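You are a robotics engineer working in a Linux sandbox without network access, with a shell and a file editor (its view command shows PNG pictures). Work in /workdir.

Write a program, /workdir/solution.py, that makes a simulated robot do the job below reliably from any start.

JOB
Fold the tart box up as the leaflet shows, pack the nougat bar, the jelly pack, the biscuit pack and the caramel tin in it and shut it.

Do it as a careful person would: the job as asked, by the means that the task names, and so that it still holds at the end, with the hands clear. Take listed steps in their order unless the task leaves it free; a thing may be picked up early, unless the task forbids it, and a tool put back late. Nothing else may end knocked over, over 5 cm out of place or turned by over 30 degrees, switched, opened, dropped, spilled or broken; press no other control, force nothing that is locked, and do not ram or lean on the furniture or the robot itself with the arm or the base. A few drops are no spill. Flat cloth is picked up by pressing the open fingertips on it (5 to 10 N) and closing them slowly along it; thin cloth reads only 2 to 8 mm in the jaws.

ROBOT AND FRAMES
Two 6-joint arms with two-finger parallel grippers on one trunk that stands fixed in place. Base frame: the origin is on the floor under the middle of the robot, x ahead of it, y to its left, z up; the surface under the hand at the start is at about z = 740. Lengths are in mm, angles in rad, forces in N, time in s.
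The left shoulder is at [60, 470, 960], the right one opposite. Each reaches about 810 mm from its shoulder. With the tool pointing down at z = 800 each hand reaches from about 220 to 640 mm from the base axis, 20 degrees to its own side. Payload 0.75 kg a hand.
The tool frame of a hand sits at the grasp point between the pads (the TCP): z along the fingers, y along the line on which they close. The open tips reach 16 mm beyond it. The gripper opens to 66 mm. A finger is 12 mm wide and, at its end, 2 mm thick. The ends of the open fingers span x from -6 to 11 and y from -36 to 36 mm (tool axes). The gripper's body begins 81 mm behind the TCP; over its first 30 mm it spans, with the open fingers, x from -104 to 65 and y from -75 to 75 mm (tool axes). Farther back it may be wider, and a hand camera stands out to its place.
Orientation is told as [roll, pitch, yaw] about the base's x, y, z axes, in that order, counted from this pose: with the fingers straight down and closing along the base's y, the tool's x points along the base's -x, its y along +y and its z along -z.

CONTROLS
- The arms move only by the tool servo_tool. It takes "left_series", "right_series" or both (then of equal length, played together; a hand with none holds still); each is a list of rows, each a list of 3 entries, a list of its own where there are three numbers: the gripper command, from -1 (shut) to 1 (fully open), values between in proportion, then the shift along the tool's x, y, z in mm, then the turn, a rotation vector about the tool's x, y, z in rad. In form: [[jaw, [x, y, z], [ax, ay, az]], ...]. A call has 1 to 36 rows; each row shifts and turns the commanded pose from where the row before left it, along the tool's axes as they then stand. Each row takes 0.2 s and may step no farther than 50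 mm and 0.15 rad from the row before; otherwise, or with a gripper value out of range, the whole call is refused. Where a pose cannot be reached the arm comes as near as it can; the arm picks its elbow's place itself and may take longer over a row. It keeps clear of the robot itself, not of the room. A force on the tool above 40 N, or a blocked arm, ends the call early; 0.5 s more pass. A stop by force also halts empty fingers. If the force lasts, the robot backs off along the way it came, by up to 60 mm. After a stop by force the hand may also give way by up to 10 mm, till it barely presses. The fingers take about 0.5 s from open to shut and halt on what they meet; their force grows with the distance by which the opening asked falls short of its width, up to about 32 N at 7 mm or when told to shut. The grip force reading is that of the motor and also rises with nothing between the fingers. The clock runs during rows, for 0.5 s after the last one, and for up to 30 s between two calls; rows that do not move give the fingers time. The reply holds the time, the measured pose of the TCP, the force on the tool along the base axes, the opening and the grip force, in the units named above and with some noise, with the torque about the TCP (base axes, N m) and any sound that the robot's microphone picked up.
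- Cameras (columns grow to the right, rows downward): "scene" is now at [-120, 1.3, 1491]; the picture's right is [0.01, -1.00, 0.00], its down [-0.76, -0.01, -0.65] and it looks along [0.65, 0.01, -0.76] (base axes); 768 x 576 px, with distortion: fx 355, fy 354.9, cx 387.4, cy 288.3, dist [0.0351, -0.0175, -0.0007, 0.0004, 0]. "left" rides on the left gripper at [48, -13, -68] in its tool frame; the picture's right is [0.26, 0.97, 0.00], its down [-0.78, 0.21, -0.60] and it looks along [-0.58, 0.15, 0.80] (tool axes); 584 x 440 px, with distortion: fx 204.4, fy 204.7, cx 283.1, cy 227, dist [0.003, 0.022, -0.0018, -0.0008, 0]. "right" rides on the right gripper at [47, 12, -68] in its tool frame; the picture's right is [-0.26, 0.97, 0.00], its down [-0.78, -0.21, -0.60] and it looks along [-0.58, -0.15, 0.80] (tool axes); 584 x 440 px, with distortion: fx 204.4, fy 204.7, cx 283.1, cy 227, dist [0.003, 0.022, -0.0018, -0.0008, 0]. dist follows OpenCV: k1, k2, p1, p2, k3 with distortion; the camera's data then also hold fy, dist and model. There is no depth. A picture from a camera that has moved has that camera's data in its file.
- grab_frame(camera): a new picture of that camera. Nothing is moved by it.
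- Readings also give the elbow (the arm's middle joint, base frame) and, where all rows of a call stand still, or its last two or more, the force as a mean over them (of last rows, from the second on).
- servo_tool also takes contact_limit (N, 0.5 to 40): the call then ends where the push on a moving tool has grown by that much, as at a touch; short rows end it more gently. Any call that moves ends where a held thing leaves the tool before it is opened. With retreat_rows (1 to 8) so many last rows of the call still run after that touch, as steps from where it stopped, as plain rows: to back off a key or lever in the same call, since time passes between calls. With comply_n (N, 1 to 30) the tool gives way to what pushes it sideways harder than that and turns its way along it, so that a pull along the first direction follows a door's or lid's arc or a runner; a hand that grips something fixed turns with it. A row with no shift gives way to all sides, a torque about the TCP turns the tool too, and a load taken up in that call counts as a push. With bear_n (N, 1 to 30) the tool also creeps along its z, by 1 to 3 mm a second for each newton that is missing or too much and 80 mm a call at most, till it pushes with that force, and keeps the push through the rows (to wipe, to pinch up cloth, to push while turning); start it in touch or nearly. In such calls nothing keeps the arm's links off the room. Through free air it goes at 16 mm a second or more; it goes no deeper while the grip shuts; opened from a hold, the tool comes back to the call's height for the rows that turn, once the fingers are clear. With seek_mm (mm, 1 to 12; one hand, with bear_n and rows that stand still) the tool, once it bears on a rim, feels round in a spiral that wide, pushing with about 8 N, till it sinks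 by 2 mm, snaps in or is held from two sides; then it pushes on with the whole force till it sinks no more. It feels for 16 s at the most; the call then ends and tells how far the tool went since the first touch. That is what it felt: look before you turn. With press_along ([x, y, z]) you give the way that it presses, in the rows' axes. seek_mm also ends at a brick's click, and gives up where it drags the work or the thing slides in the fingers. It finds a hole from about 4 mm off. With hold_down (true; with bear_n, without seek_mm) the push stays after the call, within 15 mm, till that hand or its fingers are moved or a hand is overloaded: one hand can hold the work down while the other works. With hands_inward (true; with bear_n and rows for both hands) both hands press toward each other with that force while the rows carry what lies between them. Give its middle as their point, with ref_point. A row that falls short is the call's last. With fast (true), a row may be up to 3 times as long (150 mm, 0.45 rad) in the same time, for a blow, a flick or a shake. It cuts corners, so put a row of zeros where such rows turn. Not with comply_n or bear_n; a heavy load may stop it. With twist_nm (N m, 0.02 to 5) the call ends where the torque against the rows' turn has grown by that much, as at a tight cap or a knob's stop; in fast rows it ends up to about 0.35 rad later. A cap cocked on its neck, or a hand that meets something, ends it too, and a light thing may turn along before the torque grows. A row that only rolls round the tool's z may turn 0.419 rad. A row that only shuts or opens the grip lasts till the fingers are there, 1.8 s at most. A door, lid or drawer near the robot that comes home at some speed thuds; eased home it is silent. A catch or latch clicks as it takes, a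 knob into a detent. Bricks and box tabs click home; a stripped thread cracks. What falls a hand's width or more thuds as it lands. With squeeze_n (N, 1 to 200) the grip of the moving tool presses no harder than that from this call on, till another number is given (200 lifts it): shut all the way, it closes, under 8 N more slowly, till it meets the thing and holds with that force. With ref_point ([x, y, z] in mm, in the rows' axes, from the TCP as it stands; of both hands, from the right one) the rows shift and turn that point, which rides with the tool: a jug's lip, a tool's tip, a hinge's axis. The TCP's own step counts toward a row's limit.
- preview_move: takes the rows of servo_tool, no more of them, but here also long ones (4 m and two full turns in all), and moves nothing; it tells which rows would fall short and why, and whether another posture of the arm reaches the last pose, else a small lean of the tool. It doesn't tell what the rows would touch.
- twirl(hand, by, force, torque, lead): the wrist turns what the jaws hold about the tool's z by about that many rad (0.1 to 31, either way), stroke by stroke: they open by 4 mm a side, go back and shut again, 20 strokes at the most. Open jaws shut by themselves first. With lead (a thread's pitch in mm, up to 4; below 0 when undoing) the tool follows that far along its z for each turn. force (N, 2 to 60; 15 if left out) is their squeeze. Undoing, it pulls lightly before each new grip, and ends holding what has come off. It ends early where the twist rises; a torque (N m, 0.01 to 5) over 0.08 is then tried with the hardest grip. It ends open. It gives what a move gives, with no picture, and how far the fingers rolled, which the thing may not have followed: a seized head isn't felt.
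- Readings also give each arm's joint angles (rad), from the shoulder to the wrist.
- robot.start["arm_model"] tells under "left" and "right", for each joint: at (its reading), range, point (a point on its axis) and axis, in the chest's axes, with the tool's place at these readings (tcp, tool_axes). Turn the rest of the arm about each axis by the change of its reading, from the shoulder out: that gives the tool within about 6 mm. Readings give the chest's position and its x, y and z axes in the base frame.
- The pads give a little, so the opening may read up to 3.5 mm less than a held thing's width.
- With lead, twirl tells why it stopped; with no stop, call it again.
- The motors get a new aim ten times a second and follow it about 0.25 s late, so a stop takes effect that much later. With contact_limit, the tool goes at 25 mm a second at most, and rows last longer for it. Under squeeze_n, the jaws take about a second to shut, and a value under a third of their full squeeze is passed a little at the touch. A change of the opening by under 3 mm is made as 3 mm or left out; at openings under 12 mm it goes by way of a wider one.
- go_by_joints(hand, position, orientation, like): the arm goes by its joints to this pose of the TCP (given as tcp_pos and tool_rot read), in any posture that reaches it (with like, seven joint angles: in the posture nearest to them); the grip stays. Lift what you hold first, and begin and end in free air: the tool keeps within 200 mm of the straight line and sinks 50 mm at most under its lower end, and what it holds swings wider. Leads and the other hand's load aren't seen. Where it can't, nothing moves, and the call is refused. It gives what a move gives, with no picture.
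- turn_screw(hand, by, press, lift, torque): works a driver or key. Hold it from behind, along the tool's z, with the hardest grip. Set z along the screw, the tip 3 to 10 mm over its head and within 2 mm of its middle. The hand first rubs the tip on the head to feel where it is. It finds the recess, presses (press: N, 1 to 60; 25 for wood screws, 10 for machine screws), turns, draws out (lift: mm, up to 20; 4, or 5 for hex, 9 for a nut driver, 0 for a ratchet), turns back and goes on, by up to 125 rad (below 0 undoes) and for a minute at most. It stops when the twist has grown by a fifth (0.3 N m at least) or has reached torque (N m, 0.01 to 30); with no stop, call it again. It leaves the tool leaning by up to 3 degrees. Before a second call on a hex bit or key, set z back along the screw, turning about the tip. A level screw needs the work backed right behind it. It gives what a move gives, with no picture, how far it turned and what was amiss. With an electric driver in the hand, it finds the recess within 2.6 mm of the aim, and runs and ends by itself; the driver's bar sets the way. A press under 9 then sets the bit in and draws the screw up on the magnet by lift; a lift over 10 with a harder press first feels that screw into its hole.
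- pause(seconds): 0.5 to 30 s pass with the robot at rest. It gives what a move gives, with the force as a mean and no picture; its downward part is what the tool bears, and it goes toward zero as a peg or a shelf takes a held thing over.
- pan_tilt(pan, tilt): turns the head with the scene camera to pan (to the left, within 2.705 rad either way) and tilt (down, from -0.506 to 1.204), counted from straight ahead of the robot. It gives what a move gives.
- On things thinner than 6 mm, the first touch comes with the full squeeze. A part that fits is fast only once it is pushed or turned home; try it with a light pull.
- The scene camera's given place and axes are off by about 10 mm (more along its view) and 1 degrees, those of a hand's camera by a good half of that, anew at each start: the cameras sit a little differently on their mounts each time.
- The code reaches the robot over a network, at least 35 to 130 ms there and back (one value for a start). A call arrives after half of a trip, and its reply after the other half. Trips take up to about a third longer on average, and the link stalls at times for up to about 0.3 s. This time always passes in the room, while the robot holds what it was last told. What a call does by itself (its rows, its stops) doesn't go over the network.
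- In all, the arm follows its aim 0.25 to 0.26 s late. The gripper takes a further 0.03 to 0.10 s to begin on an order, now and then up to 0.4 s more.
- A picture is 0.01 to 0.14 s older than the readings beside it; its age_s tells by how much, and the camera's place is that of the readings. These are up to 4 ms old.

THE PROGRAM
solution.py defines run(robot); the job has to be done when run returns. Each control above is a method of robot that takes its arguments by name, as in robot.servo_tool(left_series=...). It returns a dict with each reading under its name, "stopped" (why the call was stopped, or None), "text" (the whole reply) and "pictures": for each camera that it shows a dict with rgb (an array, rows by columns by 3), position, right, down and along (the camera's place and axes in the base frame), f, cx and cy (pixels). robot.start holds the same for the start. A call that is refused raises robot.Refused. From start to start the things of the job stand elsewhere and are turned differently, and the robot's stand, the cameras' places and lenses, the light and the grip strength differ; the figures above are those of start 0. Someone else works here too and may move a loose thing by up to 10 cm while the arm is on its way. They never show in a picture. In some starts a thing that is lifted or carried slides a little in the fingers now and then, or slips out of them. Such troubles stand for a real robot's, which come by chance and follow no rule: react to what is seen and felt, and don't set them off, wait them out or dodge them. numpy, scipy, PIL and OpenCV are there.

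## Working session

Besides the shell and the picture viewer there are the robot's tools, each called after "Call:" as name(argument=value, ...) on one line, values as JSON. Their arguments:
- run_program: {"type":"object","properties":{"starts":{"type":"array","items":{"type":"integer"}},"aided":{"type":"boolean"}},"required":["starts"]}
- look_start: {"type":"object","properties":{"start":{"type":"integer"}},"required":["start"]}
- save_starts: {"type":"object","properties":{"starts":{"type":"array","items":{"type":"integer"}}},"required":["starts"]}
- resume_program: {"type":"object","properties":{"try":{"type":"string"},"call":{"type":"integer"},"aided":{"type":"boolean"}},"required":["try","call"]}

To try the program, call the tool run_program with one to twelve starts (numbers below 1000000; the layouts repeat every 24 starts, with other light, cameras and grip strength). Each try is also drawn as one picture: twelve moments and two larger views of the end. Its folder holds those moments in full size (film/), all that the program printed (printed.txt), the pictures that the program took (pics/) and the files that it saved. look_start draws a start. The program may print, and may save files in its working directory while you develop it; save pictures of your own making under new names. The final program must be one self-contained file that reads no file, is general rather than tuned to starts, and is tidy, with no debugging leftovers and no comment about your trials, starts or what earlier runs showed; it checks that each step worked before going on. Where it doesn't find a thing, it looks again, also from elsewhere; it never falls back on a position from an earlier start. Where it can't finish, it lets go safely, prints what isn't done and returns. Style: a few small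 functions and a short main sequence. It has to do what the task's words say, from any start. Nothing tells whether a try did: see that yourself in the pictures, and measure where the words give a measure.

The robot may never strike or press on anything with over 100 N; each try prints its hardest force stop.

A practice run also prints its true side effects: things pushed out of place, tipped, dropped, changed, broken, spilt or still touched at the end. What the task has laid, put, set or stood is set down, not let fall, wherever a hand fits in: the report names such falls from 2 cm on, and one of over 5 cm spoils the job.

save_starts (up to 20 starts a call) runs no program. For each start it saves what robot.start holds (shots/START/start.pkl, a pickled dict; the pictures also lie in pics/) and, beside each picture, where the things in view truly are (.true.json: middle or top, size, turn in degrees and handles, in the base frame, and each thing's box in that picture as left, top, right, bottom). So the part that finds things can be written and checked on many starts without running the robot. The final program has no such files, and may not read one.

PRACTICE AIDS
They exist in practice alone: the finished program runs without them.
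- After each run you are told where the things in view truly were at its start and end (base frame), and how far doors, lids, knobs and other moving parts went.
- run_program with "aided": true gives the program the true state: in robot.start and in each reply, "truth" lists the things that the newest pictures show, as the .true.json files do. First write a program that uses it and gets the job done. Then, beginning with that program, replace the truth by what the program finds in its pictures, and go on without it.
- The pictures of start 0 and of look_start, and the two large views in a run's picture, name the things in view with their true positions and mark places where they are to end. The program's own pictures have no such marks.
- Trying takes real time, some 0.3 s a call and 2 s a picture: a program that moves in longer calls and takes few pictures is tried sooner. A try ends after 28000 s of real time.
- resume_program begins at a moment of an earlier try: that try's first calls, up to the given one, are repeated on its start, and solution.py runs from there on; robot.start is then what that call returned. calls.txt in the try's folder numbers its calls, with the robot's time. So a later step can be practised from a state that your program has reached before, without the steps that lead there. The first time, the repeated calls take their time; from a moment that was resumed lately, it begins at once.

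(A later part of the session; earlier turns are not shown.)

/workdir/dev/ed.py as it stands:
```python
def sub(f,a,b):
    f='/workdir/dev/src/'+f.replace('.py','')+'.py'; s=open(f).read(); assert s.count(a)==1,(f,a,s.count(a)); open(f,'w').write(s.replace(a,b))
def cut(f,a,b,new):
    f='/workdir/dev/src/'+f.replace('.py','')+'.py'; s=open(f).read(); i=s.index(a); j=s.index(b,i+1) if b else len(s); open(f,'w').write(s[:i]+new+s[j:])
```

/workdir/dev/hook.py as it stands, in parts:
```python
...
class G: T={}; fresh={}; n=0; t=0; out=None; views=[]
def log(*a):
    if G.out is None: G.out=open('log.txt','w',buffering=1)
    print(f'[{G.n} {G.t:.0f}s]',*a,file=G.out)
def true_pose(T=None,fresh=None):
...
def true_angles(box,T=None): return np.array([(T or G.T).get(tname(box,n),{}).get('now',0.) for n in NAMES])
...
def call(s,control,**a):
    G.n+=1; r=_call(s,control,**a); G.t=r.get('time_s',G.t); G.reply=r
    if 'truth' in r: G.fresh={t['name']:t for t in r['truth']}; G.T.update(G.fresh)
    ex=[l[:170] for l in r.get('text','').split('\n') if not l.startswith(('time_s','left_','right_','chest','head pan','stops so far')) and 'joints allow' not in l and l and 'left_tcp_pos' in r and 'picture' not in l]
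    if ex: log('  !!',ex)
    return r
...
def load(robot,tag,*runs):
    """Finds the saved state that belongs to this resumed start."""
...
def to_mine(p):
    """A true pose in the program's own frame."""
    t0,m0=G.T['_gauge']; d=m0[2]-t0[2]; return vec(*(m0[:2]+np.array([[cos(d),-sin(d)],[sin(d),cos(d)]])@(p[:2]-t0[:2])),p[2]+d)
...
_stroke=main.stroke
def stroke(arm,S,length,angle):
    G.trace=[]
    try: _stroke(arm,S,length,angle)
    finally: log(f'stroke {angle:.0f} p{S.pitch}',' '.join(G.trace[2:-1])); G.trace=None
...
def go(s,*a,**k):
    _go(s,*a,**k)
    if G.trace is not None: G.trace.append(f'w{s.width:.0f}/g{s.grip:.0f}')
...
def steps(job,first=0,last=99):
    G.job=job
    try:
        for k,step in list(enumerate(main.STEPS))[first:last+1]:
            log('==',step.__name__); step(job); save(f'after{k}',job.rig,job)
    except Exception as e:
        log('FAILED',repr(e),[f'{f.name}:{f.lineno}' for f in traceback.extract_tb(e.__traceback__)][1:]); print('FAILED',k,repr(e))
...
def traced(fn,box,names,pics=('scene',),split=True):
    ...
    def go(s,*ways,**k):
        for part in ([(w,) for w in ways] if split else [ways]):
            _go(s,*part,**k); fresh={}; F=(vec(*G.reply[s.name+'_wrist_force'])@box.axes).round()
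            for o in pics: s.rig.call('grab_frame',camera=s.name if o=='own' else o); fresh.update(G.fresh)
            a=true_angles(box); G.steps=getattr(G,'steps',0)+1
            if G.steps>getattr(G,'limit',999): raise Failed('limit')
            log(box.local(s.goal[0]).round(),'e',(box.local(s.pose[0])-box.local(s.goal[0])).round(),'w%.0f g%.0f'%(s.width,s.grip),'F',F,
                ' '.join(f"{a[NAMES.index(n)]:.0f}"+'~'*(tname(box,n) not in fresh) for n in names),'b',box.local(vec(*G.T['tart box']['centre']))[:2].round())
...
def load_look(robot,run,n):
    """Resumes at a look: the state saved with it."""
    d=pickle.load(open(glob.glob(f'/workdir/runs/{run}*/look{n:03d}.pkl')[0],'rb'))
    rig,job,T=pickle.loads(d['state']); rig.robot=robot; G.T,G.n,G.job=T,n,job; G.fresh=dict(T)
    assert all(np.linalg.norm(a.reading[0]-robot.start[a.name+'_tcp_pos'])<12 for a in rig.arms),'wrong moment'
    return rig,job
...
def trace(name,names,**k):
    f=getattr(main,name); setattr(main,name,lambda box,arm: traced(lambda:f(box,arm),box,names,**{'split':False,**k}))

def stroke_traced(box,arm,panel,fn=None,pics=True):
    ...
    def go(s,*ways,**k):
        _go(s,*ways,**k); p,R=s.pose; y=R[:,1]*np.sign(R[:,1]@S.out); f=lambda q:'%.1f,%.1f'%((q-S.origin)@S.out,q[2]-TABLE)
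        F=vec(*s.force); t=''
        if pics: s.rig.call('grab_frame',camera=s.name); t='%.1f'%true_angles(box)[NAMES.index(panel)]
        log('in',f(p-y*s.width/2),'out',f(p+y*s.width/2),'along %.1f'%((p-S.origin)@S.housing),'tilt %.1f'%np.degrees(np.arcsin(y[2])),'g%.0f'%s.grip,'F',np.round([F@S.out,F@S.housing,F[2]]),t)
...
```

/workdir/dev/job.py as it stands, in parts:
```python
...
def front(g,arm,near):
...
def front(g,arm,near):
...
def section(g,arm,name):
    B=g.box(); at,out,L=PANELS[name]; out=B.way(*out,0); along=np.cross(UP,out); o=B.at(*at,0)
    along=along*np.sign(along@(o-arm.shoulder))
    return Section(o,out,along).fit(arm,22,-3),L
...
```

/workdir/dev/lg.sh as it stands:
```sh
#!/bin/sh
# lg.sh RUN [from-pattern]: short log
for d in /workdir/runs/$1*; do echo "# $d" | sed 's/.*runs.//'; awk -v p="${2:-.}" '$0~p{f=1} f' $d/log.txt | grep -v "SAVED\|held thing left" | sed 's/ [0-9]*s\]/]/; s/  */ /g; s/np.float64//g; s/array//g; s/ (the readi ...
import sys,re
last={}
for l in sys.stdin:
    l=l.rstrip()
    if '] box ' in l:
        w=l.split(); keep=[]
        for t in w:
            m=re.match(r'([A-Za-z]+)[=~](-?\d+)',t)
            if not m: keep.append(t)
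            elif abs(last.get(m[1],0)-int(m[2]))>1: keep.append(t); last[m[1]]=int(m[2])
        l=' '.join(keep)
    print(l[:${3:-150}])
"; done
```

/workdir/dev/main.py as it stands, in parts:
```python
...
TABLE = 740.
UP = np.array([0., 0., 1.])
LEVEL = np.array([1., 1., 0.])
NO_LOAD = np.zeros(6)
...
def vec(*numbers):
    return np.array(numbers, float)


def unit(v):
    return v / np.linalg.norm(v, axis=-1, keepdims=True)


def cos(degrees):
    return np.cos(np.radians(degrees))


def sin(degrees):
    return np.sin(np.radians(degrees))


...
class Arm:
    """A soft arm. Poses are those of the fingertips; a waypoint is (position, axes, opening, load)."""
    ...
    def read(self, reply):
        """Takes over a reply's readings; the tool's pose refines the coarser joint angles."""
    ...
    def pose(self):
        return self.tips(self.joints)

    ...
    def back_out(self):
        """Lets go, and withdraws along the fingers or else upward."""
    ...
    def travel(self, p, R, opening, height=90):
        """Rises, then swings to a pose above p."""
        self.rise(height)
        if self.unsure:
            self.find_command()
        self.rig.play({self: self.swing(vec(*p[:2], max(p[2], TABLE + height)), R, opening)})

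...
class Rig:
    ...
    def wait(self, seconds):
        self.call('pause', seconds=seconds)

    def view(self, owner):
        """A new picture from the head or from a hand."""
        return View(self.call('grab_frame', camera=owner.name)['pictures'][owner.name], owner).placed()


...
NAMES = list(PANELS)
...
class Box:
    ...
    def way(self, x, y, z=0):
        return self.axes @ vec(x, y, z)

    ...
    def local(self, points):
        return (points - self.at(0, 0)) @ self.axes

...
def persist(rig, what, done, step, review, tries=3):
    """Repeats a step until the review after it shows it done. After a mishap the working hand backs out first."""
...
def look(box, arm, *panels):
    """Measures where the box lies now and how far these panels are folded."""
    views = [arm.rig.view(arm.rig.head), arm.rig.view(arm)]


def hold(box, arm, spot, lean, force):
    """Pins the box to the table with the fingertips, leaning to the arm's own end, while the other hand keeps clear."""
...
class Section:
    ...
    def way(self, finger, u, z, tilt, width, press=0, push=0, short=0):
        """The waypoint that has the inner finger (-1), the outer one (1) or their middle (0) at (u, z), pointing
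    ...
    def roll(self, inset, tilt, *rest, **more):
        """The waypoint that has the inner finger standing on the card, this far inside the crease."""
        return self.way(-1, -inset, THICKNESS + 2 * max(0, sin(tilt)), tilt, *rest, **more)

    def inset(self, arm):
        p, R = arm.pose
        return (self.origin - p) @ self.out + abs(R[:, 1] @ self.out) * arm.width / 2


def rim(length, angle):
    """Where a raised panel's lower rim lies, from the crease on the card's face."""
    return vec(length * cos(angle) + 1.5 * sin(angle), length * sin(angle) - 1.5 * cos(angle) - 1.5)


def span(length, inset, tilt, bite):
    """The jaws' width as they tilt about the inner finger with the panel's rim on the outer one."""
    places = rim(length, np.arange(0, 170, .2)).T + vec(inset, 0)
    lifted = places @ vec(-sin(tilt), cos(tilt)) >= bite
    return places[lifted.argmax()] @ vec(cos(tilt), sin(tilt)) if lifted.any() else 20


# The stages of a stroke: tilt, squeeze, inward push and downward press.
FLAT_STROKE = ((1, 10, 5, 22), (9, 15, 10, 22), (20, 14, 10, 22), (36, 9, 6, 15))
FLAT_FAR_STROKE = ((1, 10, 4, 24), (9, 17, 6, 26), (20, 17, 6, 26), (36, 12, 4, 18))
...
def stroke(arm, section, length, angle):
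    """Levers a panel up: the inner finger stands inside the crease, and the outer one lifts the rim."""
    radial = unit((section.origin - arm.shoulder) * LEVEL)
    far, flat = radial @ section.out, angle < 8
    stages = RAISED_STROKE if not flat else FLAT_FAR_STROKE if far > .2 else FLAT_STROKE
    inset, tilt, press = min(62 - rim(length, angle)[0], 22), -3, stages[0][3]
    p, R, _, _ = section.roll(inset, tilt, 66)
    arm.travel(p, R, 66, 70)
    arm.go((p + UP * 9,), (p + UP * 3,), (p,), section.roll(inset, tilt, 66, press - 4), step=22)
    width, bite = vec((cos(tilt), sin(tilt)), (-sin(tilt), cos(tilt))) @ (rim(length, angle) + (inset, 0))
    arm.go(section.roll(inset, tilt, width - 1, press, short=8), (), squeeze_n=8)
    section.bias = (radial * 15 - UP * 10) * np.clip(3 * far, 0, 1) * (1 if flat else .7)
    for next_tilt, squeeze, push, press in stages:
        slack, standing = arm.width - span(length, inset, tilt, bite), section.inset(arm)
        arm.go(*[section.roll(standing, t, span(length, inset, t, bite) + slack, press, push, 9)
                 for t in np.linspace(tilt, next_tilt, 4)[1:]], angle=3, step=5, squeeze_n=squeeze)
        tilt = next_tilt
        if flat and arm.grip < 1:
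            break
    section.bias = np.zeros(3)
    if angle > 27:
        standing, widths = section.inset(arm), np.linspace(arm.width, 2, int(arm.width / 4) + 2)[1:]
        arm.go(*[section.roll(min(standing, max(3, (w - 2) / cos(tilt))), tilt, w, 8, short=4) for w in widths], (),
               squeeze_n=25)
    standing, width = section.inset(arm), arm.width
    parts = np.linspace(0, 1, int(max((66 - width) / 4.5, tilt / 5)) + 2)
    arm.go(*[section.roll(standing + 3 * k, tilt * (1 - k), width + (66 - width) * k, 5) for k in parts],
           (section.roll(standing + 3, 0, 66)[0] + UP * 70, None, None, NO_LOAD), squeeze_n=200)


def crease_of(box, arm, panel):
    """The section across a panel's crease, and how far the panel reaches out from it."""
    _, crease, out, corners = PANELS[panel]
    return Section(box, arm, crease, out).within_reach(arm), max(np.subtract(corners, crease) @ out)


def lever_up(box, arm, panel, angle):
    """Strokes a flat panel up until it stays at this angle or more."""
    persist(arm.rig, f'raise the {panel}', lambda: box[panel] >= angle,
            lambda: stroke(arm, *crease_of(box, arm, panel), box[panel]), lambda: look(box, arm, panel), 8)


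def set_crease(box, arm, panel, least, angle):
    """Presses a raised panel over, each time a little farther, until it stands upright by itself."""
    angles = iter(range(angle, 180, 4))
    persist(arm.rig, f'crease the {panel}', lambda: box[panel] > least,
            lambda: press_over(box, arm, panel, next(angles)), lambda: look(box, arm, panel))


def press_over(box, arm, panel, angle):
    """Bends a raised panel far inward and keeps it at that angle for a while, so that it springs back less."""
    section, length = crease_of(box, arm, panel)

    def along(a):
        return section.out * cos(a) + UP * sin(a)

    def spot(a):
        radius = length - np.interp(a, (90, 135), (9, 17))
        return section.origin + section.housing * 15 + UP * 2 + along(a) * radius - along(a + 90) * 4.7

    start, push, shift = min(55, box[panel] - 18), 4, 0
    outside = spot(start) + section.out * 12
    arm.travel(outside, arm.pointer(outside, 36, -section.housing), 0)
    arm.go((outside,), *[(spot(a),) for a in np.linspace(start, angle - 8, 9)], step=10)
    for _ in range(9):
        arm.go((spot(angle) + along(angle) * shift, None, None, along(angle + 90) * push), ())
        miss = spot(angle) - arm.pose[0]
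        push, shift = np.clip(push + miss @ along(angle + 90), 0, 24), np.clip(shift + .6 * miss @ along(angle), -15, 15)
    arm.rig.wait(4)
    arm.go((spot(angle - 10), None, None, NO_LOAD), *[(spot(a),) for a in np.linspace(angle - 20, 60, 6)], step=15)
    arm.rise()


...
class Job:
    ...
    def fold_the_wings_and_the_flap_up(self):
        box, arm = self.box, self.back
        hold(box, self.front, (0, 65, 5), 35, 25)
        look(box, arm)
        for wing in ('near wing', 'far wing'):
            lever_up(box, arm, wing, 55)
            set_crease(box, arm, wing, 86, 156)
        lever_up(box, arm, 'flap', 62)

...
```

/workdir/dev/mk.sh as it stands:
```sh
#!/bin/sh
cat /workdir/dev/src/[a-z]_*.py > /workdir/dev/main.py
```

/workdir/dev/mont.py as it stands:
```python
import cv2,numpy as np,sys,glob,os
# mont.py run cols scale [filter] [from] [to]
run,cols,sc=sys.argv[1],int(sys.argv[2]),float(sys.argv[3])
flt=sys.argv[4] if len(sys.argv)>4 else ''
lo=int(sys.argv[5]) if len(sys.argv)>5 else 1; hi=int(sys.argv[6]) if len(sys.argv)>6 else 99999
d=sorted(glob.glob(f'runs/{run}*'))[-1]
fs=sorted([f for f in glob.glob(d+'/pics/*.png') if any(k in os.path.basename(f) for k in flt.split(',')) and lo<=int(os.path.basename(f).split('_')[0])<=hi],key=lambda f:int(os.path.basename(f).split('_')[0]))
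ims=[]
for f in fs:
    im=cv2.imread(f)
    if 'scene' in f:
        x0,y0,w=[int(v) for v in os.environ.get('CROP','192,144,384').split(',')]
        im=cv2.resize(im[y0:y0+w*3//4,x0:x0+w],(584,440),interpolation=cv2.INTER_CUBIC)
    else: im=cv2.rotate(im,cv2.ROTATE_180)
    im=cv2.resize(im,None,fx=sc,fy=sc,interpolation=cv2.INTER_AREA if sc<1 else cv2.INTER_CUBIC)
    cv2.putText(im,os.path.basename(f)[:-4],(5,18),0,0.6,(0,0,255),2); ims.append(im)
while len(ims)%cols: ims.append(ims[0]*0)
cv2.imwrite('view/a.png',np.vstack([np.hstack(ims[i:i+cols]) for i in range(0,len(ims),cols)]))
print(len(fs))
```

Call:
resume_program(try="099_start19", call=437, aided=true)

```text
start 19: the program ran to its end; ended at 795 s after 16 calls; force stops 1, the hardest at 40 N; side effects: tart box is still touched; picture: runs/101_start19/film.png
truly, at the start (base frame, mm): tart box middle [470.0, 46.0, 741.0], turned -1.0 degrees; nougat bar middle [563.0, 490.0, 749.0], turned -50.0 degrees; tart box inside top [470.0, 48.0, 743.0], turned -1.0 degrees; jelly pack middle [452.0, 492.0, 749.0], turned 114.0 degrees; biscuit pack middle [479.0, -322.0, 749.0], turned -164.0 degrees; caramel tin middle [675.0, -399.0, 749.0], turned 127.0 degrees; tart box left back ear middle [359.0, 164.0, 741.0], turned to 0.0 degrees (shut 90.0, open 0.0); tart box left lid wing middle [370.0, 280.0, 741.0], turned to 0.0 degrees (shut 90.0, open 0.0); tart box back wall middle [471.0, 163.0, 741.0], turned to -0.0 degrees (shut 90.0, open 0.0); tart box lid middle [472.0, 275.0, 741.0], turned to 0.0 degrees (shut 90.0, open 0.0); tart box left side middle [358.0, 47.0, 741.0], turned to 0.0 degrees (shut 90.0, open 0.0); tart box left front ear middle [356.0, -70.0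, 741.0], turned to -0.0 degrees (shut 90.0, open 0.0); tart box inner wall middle [468.0, -128.0, 741.0], turned to 0.0 degrees (shut 90.0, open 0.0); tart box wall top middle [468.0, -100.0, 741.0], turned to -0.0 degrees (shut 90.0, open 0.0); tart box lid flap middle [473.0, 383.0, 741.0], turned to 0.0 degrees (shut 90.0, open 0.0); tart box front wall middle [468.0, -71.0, 741.0], turned to -0.0 degrees (shut 90.0, open 0.0)
truly, at the end (base frame, mm): tart box middle [414.0, -82.0, 741.0], turned -1.0 degrees; nougat bar middle [383.0, 535.0, 749.0], turned -13.0 degrees; tart box inside top [414.0, -81.0, 743.0], turned -1.0 degrees; jelly pack middle [483.0, 491.0, 749.0], turned 153.0 degrees; biscuit pack middle [490.0, -370.0, 749.0], turned -171.0 degrees; caramel tin middle [489.0, -475.0, 749.0], turned 120.0 degrees; tart box back wall middle [415.0, 35.0, 741.0], turned to 0.0 degrees (shut 90.0, open 0.0); tart box left back ear middle [357.0, 7.0, 767.0], turned to 89.3 degrees (shut 90.0, open 0.0); tart box right back ear middle [474.0, 5.0, 767.0], turned to 91.6 degrees (shut 90.0, open 0.0); tart box right lid wing middle [519.0, 149.0, 742.0], turned to 0.1 degrees (shut 90.0, open 0.0); tart box left side middle [328.0, -81.0, 767.0], turned to 90.4 degrees (shut 90.0, open 0.0); tart box right side middle [501.0, -83.0, 767.0], turned to 89.1 degrees (shut 90.0, open 0.0); tart box lid middle [417.0, 147.0, 741.0], turned to -0.0 degrees (shut 90.0, open 0.0); tart box inner wall middle [413.0, -167.0, 768.0], turned to 91.9 degrees (shut 90.0, open 0.0); tart box wall top middle [413.0, -171.0, 793.0], turned to 87.2 degrees (shut 90.0, open 0.0); tart box front wall middle [413.0, -174.0, 767.0], turned to 89.4 degrees (shut 90.0, open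 0.0)
truly, parts that move: tart box left back ear turns from 90 (shut) to 0 (open) degrees: 0 at the start, -45.8 to 151.5 on the way, 89.3 at the end; tart box left lid wing turns from 90 (shut) to 0 (open) degrees: 0 at the start, 0 to 163.9 on the way, 97.3 at the end; tart box back wall turns from 90 (shut) to 0 (open) degrees: -0 at the start, -0 to 0.3 on the way, 0 at the end; tart box lid turns from 90 (shut) to 0 (open) degrees: 0 at the start, -0.1 to 0 on the way, -0 at the end; tart box left side turns from 90 (shut) to 0 (open) degrees: 0 at the start, 0 to 151.1 on the way, 90.4 at the end; tart box left front ear turns from 90 (shut) to 0 (open) degrees: -0 at the start, -45.9 to 149.8 on the way, 89.6 at the end; tart box inner wall turns from 90 (shut) to 0 (open) degrees: 0 at the start, 0 to 108.2 on the way, 91.9 at the end; tart box wall top turns from 90 (shut) to 0 (open) degrees: -0 at the start, -0 to 87.3 on the way, 87.2 at the end
```

```bash
cd /workdir; sh dev/lg.sh 101 . 190; rm -f view/a.png; python3 dev/mont.py 101 3 0.8 left
```

```text
101_start19
[438] e left [ 1. 0. -0.]
[440] in -17.0,3.5 out 47.3,0.5 along -0.4 tilt -2.7 g0 F [-8. -5. 25.] 0.1
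[442] in -16.1,3.3 out 43.4,0.6 along -0.7 tilt -2.6 g9 F [10. 7. 14.] 0.1
[444] in -15.9,3.2 out 43.3,4.4 along -0.3 tilt 1.1 g9 F [-1. -4. 24.] 4.7
[446] in -15.1,3.3 out 34.7,10.9 along 0.1 tilt 8.6 g2 F [-3. -7. 24.] 0.0
[448] in -14.6,3.7 out 23.9,17.4 along 0.4 tilt 19.5 g0 F [ 2. -4. 23.] 0.1
[450] in -17.1,71.5 out 48.9,71.3 along 0.6 tilt -0.2 g0 F [ 0. -1. -4.] 0.1
[453] box 414,-82 -1 fw=89 wt=87 iw=92 ns=90 nfe~90 nbe=89 nw~97 fs=89 ffe~90 fbe=92
7
```

View /workdir/view/a.png

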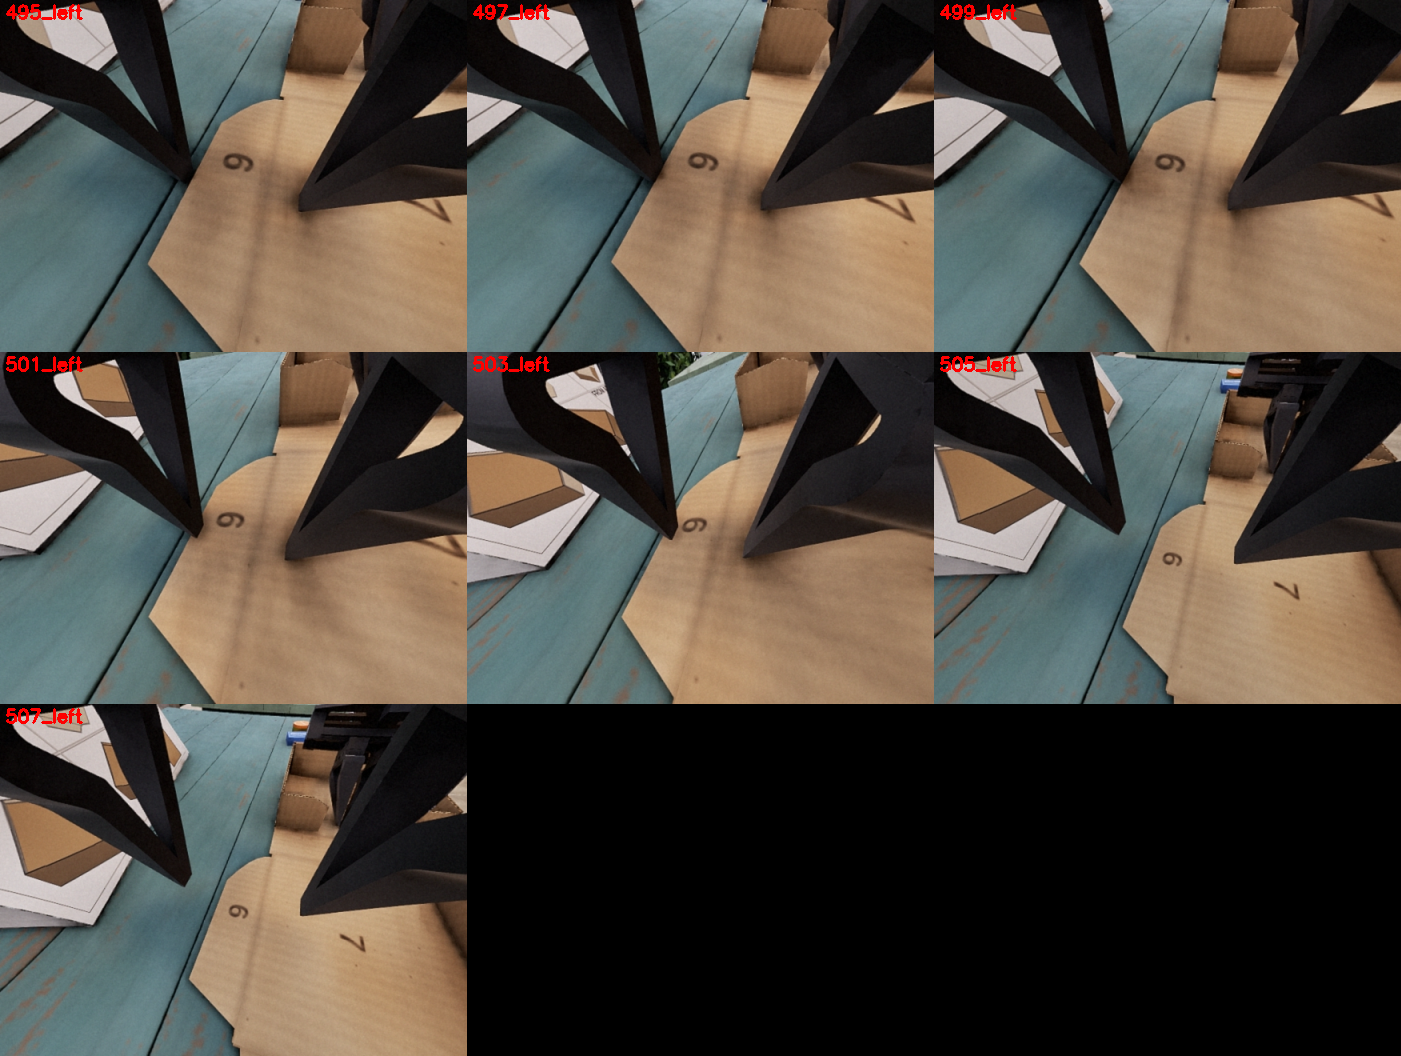

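```bash
cd /workdir; cat > dev/exp_stroke.py <<'E'
from hook import *
def trial(box,arm,panel,stages,bias=(15,10),first=(20,8),tilt0=-3,inset=None,n=1):
    S,L=crease_of(box,arm,panel); out=[]
    def note():
        p,R=arm.pose; y=R[:,1]*np.sign(R[:,1]@S.out); f=lambda q:'%.1f,%.1f'%((q-S.origin)@S.out,q[2]-TABLE)
        arm.rig.call('grab_frame',camera=arm.name); a=true_angles(box)[NAMES.index(panel)]
        out.append('%s|%s g%.0f F%.0f a%.1f'%(f(p-y*arm.width/2),f(p+y*arm.width/2),arm.grip,vec(*arm.force)@S.out,a)); return a
    radial=unit((S.origin-arm.shoulder)*LEVEL); inset=inset or min(62-L,22); tilt=tilt0
    p,R,_,_=S.roll(inset,tilt,66); arm.travel(p,R,66,70)
    arm.go((p+UP*9,),(p+UP*3,),(p,),S.roll(inset,tilt,66,first[0]),step=22)
    width,bite=vec((cos(tilt),sin(tilt)),(-sin(tilt),cos(tilt)))@(rim(L,0)+(inset,0))
    arm.go(S.roll(inset,tilt,width-1,first[0]+4,short=8),(),squeeze_n=first[1]); note()
    S.bias=radial*bias[0]-UP*bias[1]
    for nt,sq,push,press in stages:
        slack,standing=arm.width-span(L,inset,tilt,bite),S.inset(arm)
        arm.go(*[S.roll(standing,t,span(L,inset,t,bite)+slack,press,push,9) for t in np.linspace(tilt,nt,n+1)[1:]],angle=3,step=5,squeeze_n=sq); tilt=nt
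        if note()<1: break
    S.bias=np.zeros(3); standing,width=S.inset(arm),arm.width
    parts=np.linspace(0,1,int(max((66-width)/4.5,tilt/5))+2)
    arm.go(*[S.roll(standing+3*k,tilt*(1-k),width+(66-width)*k,5) for k in parts],(S.roll(standing+3,0,66)[0]+UP*70,None,None,NO_LOAD),squeeze_n=200)
    log('trial',bias,stages[0][1:],' ; '.join(out))
    reset(box,arm,panel)
def reset(box,arm,panel):
    fresh={}
    for o in (arm.rig.head,arm): arm.rig.view(o); fresh.update(G.fresh)
    G.fresh=fresh; p=to_mine(true_pose()); p[2]=box.pose[2]+(p[2]-box.pose[2]+180)%360-180; box.pose[:]=p
    a=true_angles(box)[NAMES.index(panel)]
    if a>1:
        S,L=crease_of(box,arm,panel)
        arm.go(S.way(0,L-22,40,0,0),S.way(0,L-14,12,0,0),S.way(0,L-12,3,0,0,5),(),S.way(0,L-12,70,0,66),step=15)
        arm.rig.view(arm); log('   got %.0f'%a,'flattened %.1f'%true_angles(box)[NAMES.index(panel)])
E
cat > solution.py <<'E'
import sys; sys.path.insert(0,'/workdir/dev')
from exp_stroke import *
def run(robot):
    rig,job=load_look(robot,'099_start19',437); box=job.box; arm=job.back
    T=(0,3,6,9,14)
    for bias,sq,push,press in (((15,10),10,4,24),((15,10),17,6,26),((0,0),10,5,22),((0,0),17,10,22),((15,10),24,6,26),((8,5),6,10,22)):
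        try: trial(box,arm,'far wing',[(t,sq,push,press) for t in T],bias)
        except Failed as e:
            log(e); arm.back_out()
            if not job.front.pinning: hold(*rig.anchor)
E
```

```text
(no output)
```

Call:
resume_program(try="099_start19", call=437, aided=true)

```text
start 19: the program ran to its end; ended at 878 s after 102 calls; force stops 0; side effects: tart box is still touched; picture: runs/102_start19/film.png
truly, at the start (base frame, mm): tart box middle [470.0, 46.0, 741.0], turned -1.0 degrees; nougat bar middle [563.0, 490.0, 749.0], turned -50.0 degrees; tart box inside top [470.0, 48.0, 743.0], turned -1.0 degrees; jelly pack middle [452.0, 492.0, 749.0], turned 114.0 degrees; biscuit pack middle [479.0, -322.0, 749.0], turned -164.0 degrees; caramel tin middle [675.0, -399.0, 749.0], turned 127.0 degrees; tart box left back ear middle [359.0, 164.0, 741.0], turned to 0.0 degrees (shut 90.0, open 0.0); tart box left lid wing middle [370.0, 280.0, 741.0], turned to 0.0 degrees (shut 90.0, open 0.0); tart box back wall middle [471.0, 163.0, 741.0], turned to -0.0 degrees (shut 90.0, open 0.0); tart box lid middle [472.0, 275.0, 741.0], turned to 0.0 degrees (shut 90.0, open 0.0); tart box left side middle [358.0, 47.0, 741.0], turned to 0.0 degrees (shut 90.0, open 0.0); tart box left front ear middle [356.0, -70.0, 741.0], turned to -0.0 degrees (shut 90.0, open 0.0); tart box inner wall middle [468.0, -128.0, 741.0], turned to 0.0 degrees (shut 90.0, open 0.0); tart box wall top middle [468.0, -100.0, 741.0], turned to -0.0 degrees (shut 90.0, open 0.0); tart box lid flap middle [473.0, 383.0, 741.0], turned to 0.0 degrees (shut 90.0, open 0.0); tart box front wall middle [468.0, -71.0, 741.0], turned to -0.0 degrees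 (shut 90.0, open 0.0)
truly, at the end (base frame, mm): tart box middle [417.0, -82.0, 741.0], turned 4.0 degrees; nougat bar middle [383.0, 535.0, 749.0], turned -13.0 degrees; tart box inside top [416.0, -81.0, 743.0], turned 4.0 degrees; jelly pack middle [483.0, 491.0, 749.0], turned 153.0 degrees; biscuit pack middle [490.0, -370.0, 749.0], turned -171.0 degrees; caramel tin middle [489.0, -475.0, 749.0], turned 120.0 degrees; tart box back wall middle [408.0, 35.0, 741.0], turned to 0.0 degrees (shut 90.0, open 0.0); tart box left back ear middle [353.0, 2.0, 767.0], turned to 89.2 degrees (shut 90.0, open 0.0); tart box right back ear middle [469.0, 9.0, 767.0], turned to 91.5 degrees (shut 90.0, open 0.0); tart box right lid wing middle [502.0, 157.0, 744.0], turned to 7.4 degrees (shut 90.0, open 0.0); tart box left side middle [330.0, -88.0, 767.0], turned to 90.4 degrees (shut 90.0, open 0.0); tart box right side middle [503.0, -76.0, 767.0], turned to 89.1 degrees (shut 90.0, open 0.0); tart box lid middle [401.0, 147.0, 741.0], turned to -0.0 degrees (shut 90.0, open 0.0); tart box inner wall middle [422.0, -167.0, 768.0], turned to 92.0 degrees (shut 90.0, open 0.0); tart box wall top middle [423.0, -171.0, 793.0], turned to 87.2 degrees (shut 90.0, open 0.0); tart box front wall middle [423.0, -174.0, 767.0], turned to 89.4 degrees (shut 90.0, open 0.0)
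truly, parts that move: tart box left back ear turns from 90 (shut) to 0 (open) degrees: 0 at the start, 0 to 89.3 on the way, 89.2 at the end; tart box left lid wing turns from 90 (shut) to 0 (open) degrees: 0 at the start, 0 to 0 on the way, 0 at the end; tart box back wall turns from 90 (shut) to 0 (open) degrees: -0 at the start, -0 to 0.1 on the way, 0 at the end; tart box lid turns from 90 (shut) to 0 (open) degrees: 0 at the start, -0.1 to 0 on the way, -0 at the end; tart box left side turns from 90 (shut) to 0 (open) degrees: 0 at the start, 0 to 90.4 on the way, 90.4 at the end; tart box left front ear turns from 90 (shut) to 0 (open) degrees: -0 at the start, -0 to -0 on the way, -0 at the end; tart box inner wall turns from 90 (shut) to 0 (open) degrees: 0 at the start, 0 to 92 on the way, 92 at the end; tart box wall top turns from 90 (shut) to 0 (open) degrees: -0 at the start, -0 to 87.3 on the way, 87.2 at the end
```

```bash
cd /workdir; sh dev/lg.sh 102 . 290
```

```text
102_start19
[438] e left [ 1. 0. -0.]
[446] trial (15, 10) (10, 4, 24) -15.9,3.3|43.2,0.6 g10 F10 a0.1 ; -15.7,3.3|43.5,3.3 g9 F0 a3.6 ; -15.6,3.5|43.5,6.4 g9 F0 a0.6
[461] trial (15, 10) (17, 6, 26) -16.5,3.3|42.7,0.7 g9 F0 a0.7 ; -13.1,3.2|42.1,3.7 g16 F4 a4.9 ; -13.2,3.5|41.9,6.6 g15 F3 a8.5 ; -12.8,3.5|41.7,9.3 g15 F3 a12.2 ; -12.9,3.5|36.9,11.1 g1 F1 a0.0
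[478] trial (0, 0) (10, 5, 22) -16.6,3.2|43.0,0.6 g10 F13 a0.1 ; -16.5,3.6|42.7,3.8 g9 F16 a4.0 ; -17.0,3.5|42.1,6.4 g8 F19 a7.7 ; -17.4,3.6|41.1,10.1 g9 F18 a12.5 ; -17.7,3.9|40.0,12.9 g8 F19 a16.2 ; -18.5,4.0|37.4,18.0 g9 F18 a23.4
[482] got 7 flattened 5.4
[497] trial (0, 0) (17, 10, 22) -17.2,3.3|43.9,0.8 g9 F13 a5.6 ; -15.7,3.7|40.3,3.7 g13 F22 a9.2 ; -16.7,3.7|38.8,6.4 g16 F23 a13.0 ; -17.9,3.9|37.0,9.3 g15 F22 a16.9 ; -16.2,4.0|31.7,11.1 g9 F21 a19.0 ; -14.1,4.0|27.1,13.6 g11 F21 a22.5
[501] got 7 flattened 6.3
[516] trial (15, 10) (24, 6, 26) -18.2,3.2|45.0,0.6 g7 F13 a6.6 ; -13.9,3.3|44.1,3.9 g11 F5 a11.1 ; -7.5,3.6|42.0,6.7 g4 F8 a14.5 ; -2.9,3.4|40.8,8.5 g13 F8 a17.2 ; -0.1,3.7|39.8,10.2 g18 F7 a19.6 ; 0.3,3.8|39.2,13.5 g19 F8 a24.2
[520] got 8 flattened 6.5
[535] trial (8, 5) (6, 10, 22) -17.9,3.3|43.6,0.9 g9 F14 a7.1 ; -16.8,3.6|43.2,4.2 g6 F17 a11.1 ; -17.0,3.8|42.9,7.0 g6 F17 a14.9 ; -17.0,3.7|42.3,9.8 g5 F18 a19.3 ; -17.2,3.7|41.3,12.8 g4 F18 a23.6 ; -17.6,3.9|39.1,17.9 g4 F18 a30.5
[539] got 10 flattened 7.4
```

```bash
cd /workdir/dev; python3 - <<'E'
from ed import *
cut('g_moves','FLAT_STROKE = ','    section.bias = np.zeros(3)\n    if angle','''FLAT_STROKE = ((1, 10, 7, 22), (5, 12, 9, 22), (10, 13, 10, 22), (20, 12, 10, 22), (36, 9, 6, 15))
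RAISED_STROKE = ((20, 9, 5, 14), (45, 6, 4, 12))


def stroke(arm, section, length, angle, more=0):
    """Levers a panel up: the inner finger stands inside the crease, and the outer one lifts the rim.
    It pushes inward by 'more' than usual, and eases off where it drags the box."""
    radial, flat = unit((section.origin - arm.shoulder) * LEVEL), angle < 8
    stages = FLAT_STROKE if flat else RAISED_STROKE
    inset, tilt, press = min(62 - rim(length, angle)[0], 22), -3, stages[0][3]
    p, R, _, _ = section.roll(inset, tilt, 66)
    arm.travel(p, R, 66, 70)
    arm.go((p + UP * 9,), (p + UP * 3,), (p,), section.roll(inset, tilt, 66, press - 4), step=22)
    width, bite = vec((cos(tilt), sin(tilt)), (-sin(tilt), cos(tilt))) @ (rim(length, angle) + (inset, 0))
    arm.go(section.roll(inset, tilt, width - 1, press, short=8), (), squeeze_n=8)
    section.bias = (radial * 7 - UP * 8) * np.clip(3 * radial @ section.out, 0, 1)
    for next_tilt, squeeze, push, press in stages:
        slack, standing = arm.width - span(length, inset, tilt, bite), section.inset(arm)
        arm.go(*[section.roll(standing, t, span(length, inset, t, bite) + slack, press, push + more, 9)
                 for t in np.linspace(tilt, next_tilt, 4)[1:]], angle=3, step=5, squeeze_n=squeeze)
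        tilt, more = next_tilt, more - np.clip(section.inset(arm) - standing - 1.5, 0, 4)
        if flat and arm.grip < 1:
            break
''')
cut('g_moves','def lever_up','def set_crease','''def lever_up(box, arm, panel, angle):
    """Strokes a flat panel up until it stays at this angle or more."""
    pushes = iter(range(0, 30, 3))
    persist(arm.rig, f'raise the {panel}', lambda: box[panel] >= angle,
            lambda: stroke(arm, *crease_of(box, arm, panel), box[panel], next(pushes) if box[panel] < 4 else 0),
            lambda: look(box, arm, panel), 9)


''')
sub('g_moves','''    for _ in range(9):
        arm.go((spot(angle) + along(angle) * shift, None, None, along(angle + 90) * push), ())
        miss = spot(angle) - arm.pose[0]
        push, shift = np.clip(push + miss @ along(angle + 90), 0, 24), np.clip(shift + .6 * miss @ along(angle), -15, 15)
    arm.rig.wait(4)
''','''    for _ in range(10):
        arm.go((spot(angle) + along(angle) * shift, None, None, along(angle + 90) * push), ())
        miss = spot(angle) - arm.pose[0]
        if miss @ along(angle + 90) < 1:
            break
        push, shift = min(push + min(miss @ along(angle + 90), 4), 24), np.clip(shift + .4 * miss @ along(angle), -10, 10)
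    arm.rig.wait(9)
''')
sub('z_main','hold(box, self.front, (0, 65, 5), 35, 25)','hold(box, self.front, (0, 65, 5), 35, 22)')
sub('z_main','86, 156','86, 154')
E
python3 - <<'E'
s=open('/workdir/dev/hook.py').read()
s=s.replace("def stroke(arm,S,length,angle):\n    G.trace=[]\n    try: _stroke(arm,S,length,angle)","def stroke(arm,S,length,angle,more=0):\n    G.trace=[]\n    try: _stroke(arm,S,length,angle,more)")
s+='''
_po=main.press_over
def po(box,arm,panel,angle):
    g=Arm.go; tr=[]
    def go(s,*a,**k):
        g(s,*a,**k); tr.append('%.0f/%s'%(np.linalg.norm(s.load[:3]),','.join('%.0f'%v for v in box.local(s.pose[0])[::2])))
    Arm.go=go
    try: _po(box,arm,panel,angle)
    finally: Arm.go=g; log('press',panel,angle,len(tr),' '.join(tr[-4:-2]))
main.press_over=po
'''
open('/workdir/dev/hook.py','w').write(s)
E
sh mk.sh; cd ..; cat > solution.py <<'E'
import sys; sys.path.insert(0,'/workdir/dev')
from hook import *
main.look=truth_look
for n in ('lift_lid','lower_lid','tuck_flap'): trace(n,['back wall','lid','flap','near wing','far wing'])
def run(robot):
    rig,job=load_look(robot,'099_start19',437); box=job.box; arm=job.back
    lever_up(box, arm, 'far wing', 55); set_crease(box, arm, 'far wing', 86, 154); lever_up(box, arm, 'flap', 62)
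    steps(job,6,7)
E
python3 -c "import solution; print('ok')"
```

```text
ok
```

Call:
resume_program(try="099_start19", call=437, aided=true)

```text
start 19: the program ran to its end; ended at 1090 s after 181 calls; force stops 0; side effects: none; picture: runs/103_start19/film.png
truly, at the start (base frame, mm): tart box middle [470.0, 46.0, 741.0], turned -1.0 degrees; nougat bar middle [563.0, 490.0, 749.0], turned -50.0 degrees; tart box inside top [470.0, 48.0, 743.0], turned -1.0 degrees; jelly pack middle [452.0, 492.0, 749.0], turned 114.0 degrees; biscuit pack middle [479.0, -322.0, 749.0], turned -164.0 degrees; caramel tin middle [675.0, -399.0, 749.0], turned 127.0 degrees; tart box left back ear middle [359.0, 164.0, 741.0], turned to 0.0 degrees (shut 90.0, open 0.0); tart box left lid wing middle [370.0, 280.0, 741.0], turned to 0.0 degrees (shut 90.0, open 0.0); tart box back wall middle [471.0, 163.0, 741.0], turned to -0.0 degrees (shut 90.0, open 0.0); tart box lid middle [472.0, 275.0, 741.0], turned to 0.0 degrees (shut 90.0, open 0.0); tart box left side middle [358.0, 47.0, 741.0], turned to 0.0 degrees (shut 90.0, open 0.0); tart box left front ear middle [356.0, -70.0, 741.0], turned to -0.0 degrees (shut 90.0, open 0.0); tart box inner wall middle [468.0, -128.0, 741.0], turned to 0.0 degrees (shut 90.0, open 0.0); tart box wall top middle [468.0, -100.0, 741.0], turned to -0.0 degrees (shut 90.0, open 0.0); tart box lid flap middle [473.0, 383.0, 741.0], turned to 0.0 degrees (shut 90.0, open 0.0); tart box front wall middle [468.0, -71.0, 741.0], turned to -0.0 degrees (shut 90.0, open 0.0)
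truly, at the end (base frame, mm): tart box middle [416.0, -84.0, 741.0], turned 1.0 degrees; nougat bar middle [432.0, -55.0, 752.0], turned -89.0 degrees; tart box inside top [416.0, -83.0, 743.0], turned 1.0 degrees; jelly pack middle [375.0, -42.0, 752.0], turned 91.0 degrees; biscuit pack middle [378.0, -119.0, 752.0], turned -89.0 degrees; caramel tin middle [455.0, -119.0, 761.0], turned -149.0 degrees; tart box lid flap middle [411.0, 236.0, 762.0], turned to 75.9 degrees (shut 90.0, open 0.0); tart box wall top middle [418.0, -173.0, 793.0], turned to 87.2 degrees (shut 90.0, open 0.0); tart box front wall middle [418.0, -176.0, 767.0], turned to 89.4 degrees (shut 90.0, open 0.0); tart box inner wall middle [418.0, -169.0, 768.0], turned to 92.0 degrees (shut 90.0, open 0.0); tart box left lid wing middle [333.0, 147.0, 761.0], turned to 97.1 degrees (shut 90.0, open 0.0); tart box right front ear middle [475.0, -172.0, 768.0], turned to 89.6 degrees (shut 90.0, open 0.0); tart box lid middle [413.0, 145.0, 741.0], turned to -0.0 degrees (shut 90.0, open 0.0)
truly, parts that move: tart box left back ear turns from 90 (shut) to 0 (open) degrees: 0 at the start, 0 to 89.3 on the way, 89.2 at the end; tart box left lid wing turns from 90 (shut) to 0 (open) degrees: 0 at the start, 0 to 97.2 on the way, 97.1 at the end; tart box back wall turns from 90 (shut) to 0 (open) degrees: -0 at the start, -0 to -0 on the way, 0 at the end; tart box lid turns from 90 (shut) to 0 (open) degrees: 0 at the start, -0.1 to 0 on the way, -0 at the end; tart box left side turns from 90 (shut) to 0 (open) degrees: 0 at the start, 0 to 90.4 on the way, 89.8 at the end; tart box left front ear turns from 90 (shut) to 0 (open) degrees: -0 at the start, -0 to 89.6 on the way, 89.6 at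 the end; tart box inner wall turns from 90 (shut) to 0 (open) degrees: 0 at the start, 0 to 92 on the way, 92 at the end; tart box wall top turns from 90 (shut) to 0 (open) degrees: -0 at the start, -0 to 87.3 on the way, 87.2 at the end
FAILED 6 Failed('could not pack the caramel tin')
```

```bash
cd /workdir; sh dev/lg.sh 103 . 150 | grep -v "grip \|find "
```

```text
103_start19
[438] e left [ 0. -0. -1.]
[446] stroke 0 p0 w59/g9 w58/g10 w58/g12 w56/g10 w43/g0
[449] box 414,-82 0 fw=89 wt=87 iw=92 ns=90 nfe~90 nbe=89 nw~97 fs=89 ffe~90 fbe=92 fW=13
[455] stroke 13 p0 w53/g6 w44/g7
[458] box 414,-82 0 fW=37
[465] stroke 37 p0 w31/g0 w8/g4 w2/g33
[468] box 414,-83 -1 fW=74
[475] press far wing 154 5 0/70,28 4/61,19
[478] box 414,-83 0 fW=94
[487] stroke 0 p0 w60/g8 w60/g10 w59/g12 w58/g9 w53/g6
[490] box 414,-83 0 flap=24
[496] stroke 24 p0 w47/g5 w28/g0
[499] box 414,-83 0 flap=57
[506] stroke 57 p0 w17/g3 w6/g3 w2/g26
[509] box 414,-83 0 flap=76
[509] == pack_the_things
[513] e right [-0. 3. -2.]
[516] box 414,-82 0
[542] e left [-1. 4. -6.]
[542] PRINT Trying again to pack the nougat bar: the nougat bar is not in the fingers
[545] e left [-0. -0. 0.]
[547] e left [ 0. -0. 2.]
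[561] e right [-3. 0. -1.]
[600] PRINT Trying again to pack the caramel tin: the caramel tin is not in its slot
[604] PRINT Trying again to pack the caramel tin: the caramel tin is gone
[608] PRINT Trying again to pack the caramel tin: the caramel tin is gone
[612] PRINT Trying again to pack the caramel tin: the caramel tin is gone
[616] PRINT Trying again to pack the caramel tin: the caramel tin is gone
[618] FAILED Failed('could not pack the caramel tin') ['pack_the_things:1224', 'pack:1134', 'persist:704']
```

```bash
cd /workdir; sh dev/lg.sh 103 "pack_the" 170 | sed -n '3,60p' | grep -v "  e " | cut -c1-150; rm -f view/a.png; python3 - <<'E'
import cv2,glob,numpy as np
fs=sorted(glob.glob('/workdir/runs/103_start19/pics/*.png'),key=lambda f:int(f.split('/')[-1].split('_')[0]))[-16:]
print([f.split('/')[-1] for f in fs])
E
```

```text
[513] e right [-0. 3. -2.]
[516] box 414,-82 0 fw=89 wt=87 iw=92 flap=76 ns~90 nfe~90 nbe~89 nw=97 fs~89 ffe~90 fbe~92 fW~94
[519] find jelly pack left 0.85 [493. 486.5 152. ] true (([490.7, 487.4, 152.4]), 749.0, 0)
[523] grip jelly pack 44.4 5.2
[525] grip jelly pack 44.4 4.5
[526] grip jelly pack 44.4 4.7
[529] find jelly pack left 0.90 [372.5 -45.4 88. ] true (([372.1, -42.4, 89.4]), 752.0, 0)
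[533] find nougat bar left 0.90 [394. 533. 168.] true (([391.2, 532.4, -13.6]), 749.0, 0)
[537] grip nougat bar 27.6 3.4
[542] e left [-1. 4. -6.]
[542] grip nougat bar 0.0 12.8
[542] PRINT Trying again to pack the nougat bar: the nougat bar is not in the fingers
[545] e left [-0. -0. 0.]
[547] e left [ 0. -0. 2.]
[548] find nougat bar left 0.88 [397. 529.5 168. ] true (([392.1, 529.4, -12.6]), 749.0, 0)
[552] grip nougat bar 27.2 4.3
[554] grip nougat bar 27.2 4.8
[555] grip nougat bar 27.6 5.8
[558] find nougat bar left 0.82 [429.9 -51.5 88. ] true (([430. , -45. , -90.6]), 752.0, 0)
[561] e right [-3. 0. -1.]
[562] find nougat bar right 0.69 [432. -44. 88.] true (([430. , -45. , -90.6]), 752.0, 0)
[566] grip nougat bar 27.2 3.4
[568] grip nougat bar 27.2 3.4
[569] grip nougat bar 27.2 4.1
[572] find nougat bar right 0.85 [429.9 -58.5 92. ] true (([427.9, -59. , -89.6]), 752.0, 0)
[576] find biscuit pack right 0.82 [ 490. -376.5 8. ] true (([ 488.6, -373.6, -171.6]), 749.0, 0)
[580] grip biscuit pack 47.2 3.7
[582] grip biscuit pack 47.2 3.8
[583] grip biscuit pack 47.2 4.3
[586] find biscuit pack right 0.87 [ 372.8 -119.4 88. ] true (([ 371.2, -121.4, -90.6]), 752.0, 0)
[590] find caramel tin right 0.70 [ 488. -481.5 0. ] true (([ 486.4, -478.6, 119.4]), 749.0, 0)
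[594] grip caramel tin 50.4 4.3
[596] grip caramel tin 50.4 4.0
[597] grip caramel tin 50.4 3.5
[600] find caramel tin right 0.11 None true (([ 456.2, -122.3, -149.6]), 761.0, 23)
[600] PRINT Trying again to pack the caramel tin: the caramel tin is not in its slot
[604] find caramel tin right 0.12 None true (([ 456.2, -122.3, -149.6]), 761.0, 23)
[604] PRINT Trying again to pack the caramel tin: the caramel tin is gone
[608] find caramel tin right 0.19 None true (([ 456.2, -122.3, -149.6]), 761.0, 23)
[608] PRINT Trying again to pack the caramel tin: the caramel tin is gone
[612] find caramel tin right 0.18 None true (([ 456.2, -122.3, -149.6]), 761.0, 23)
[612] PRINT Trying again to pack the caramel tin: the caramel tin is gone
[616] find caramel tin right 0.19 None true (([ 456.2, -122.3, -149.6]), 761.0, 23)
[616] PRINT Trying again to pack the caramel tin: the caramel tin is gone
[618] FAILED Failed('could not pack the caramel tin') ['pack_the_things:1224', 'pack:1134', 'persist:704']
['628_right.png', '630_scene.png', '632_right.png', '642_right.png', '644_scene.png', '646_right.png', '656_right.png', '658_scene.png', '660_right.png', '662_scene.png', '664_right.png', '666_scene.png', '668_right.png', '670_scene.png', '672_right.png', '674_scene.png']
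```

```bash
cd /workdir; rm -f view/a.png; python3 - <<'E'
import cv2,glob,numpy as np
d='/workdir/runs/103_start19/pics/'
ims=[cv2.imread(d+n)[::-1,::-1] for n in ('642_right.png','656_right.png')]+[cv2.resize(cv2.imread(d+'658_scene.png')[190:340,330:530],(584,440),interpolation=cv2.INTER_CUBIC)]
cv2.imwrite('/workdir/view/a.png',np.hstack(ims))
E
```

```text
(no output)
```

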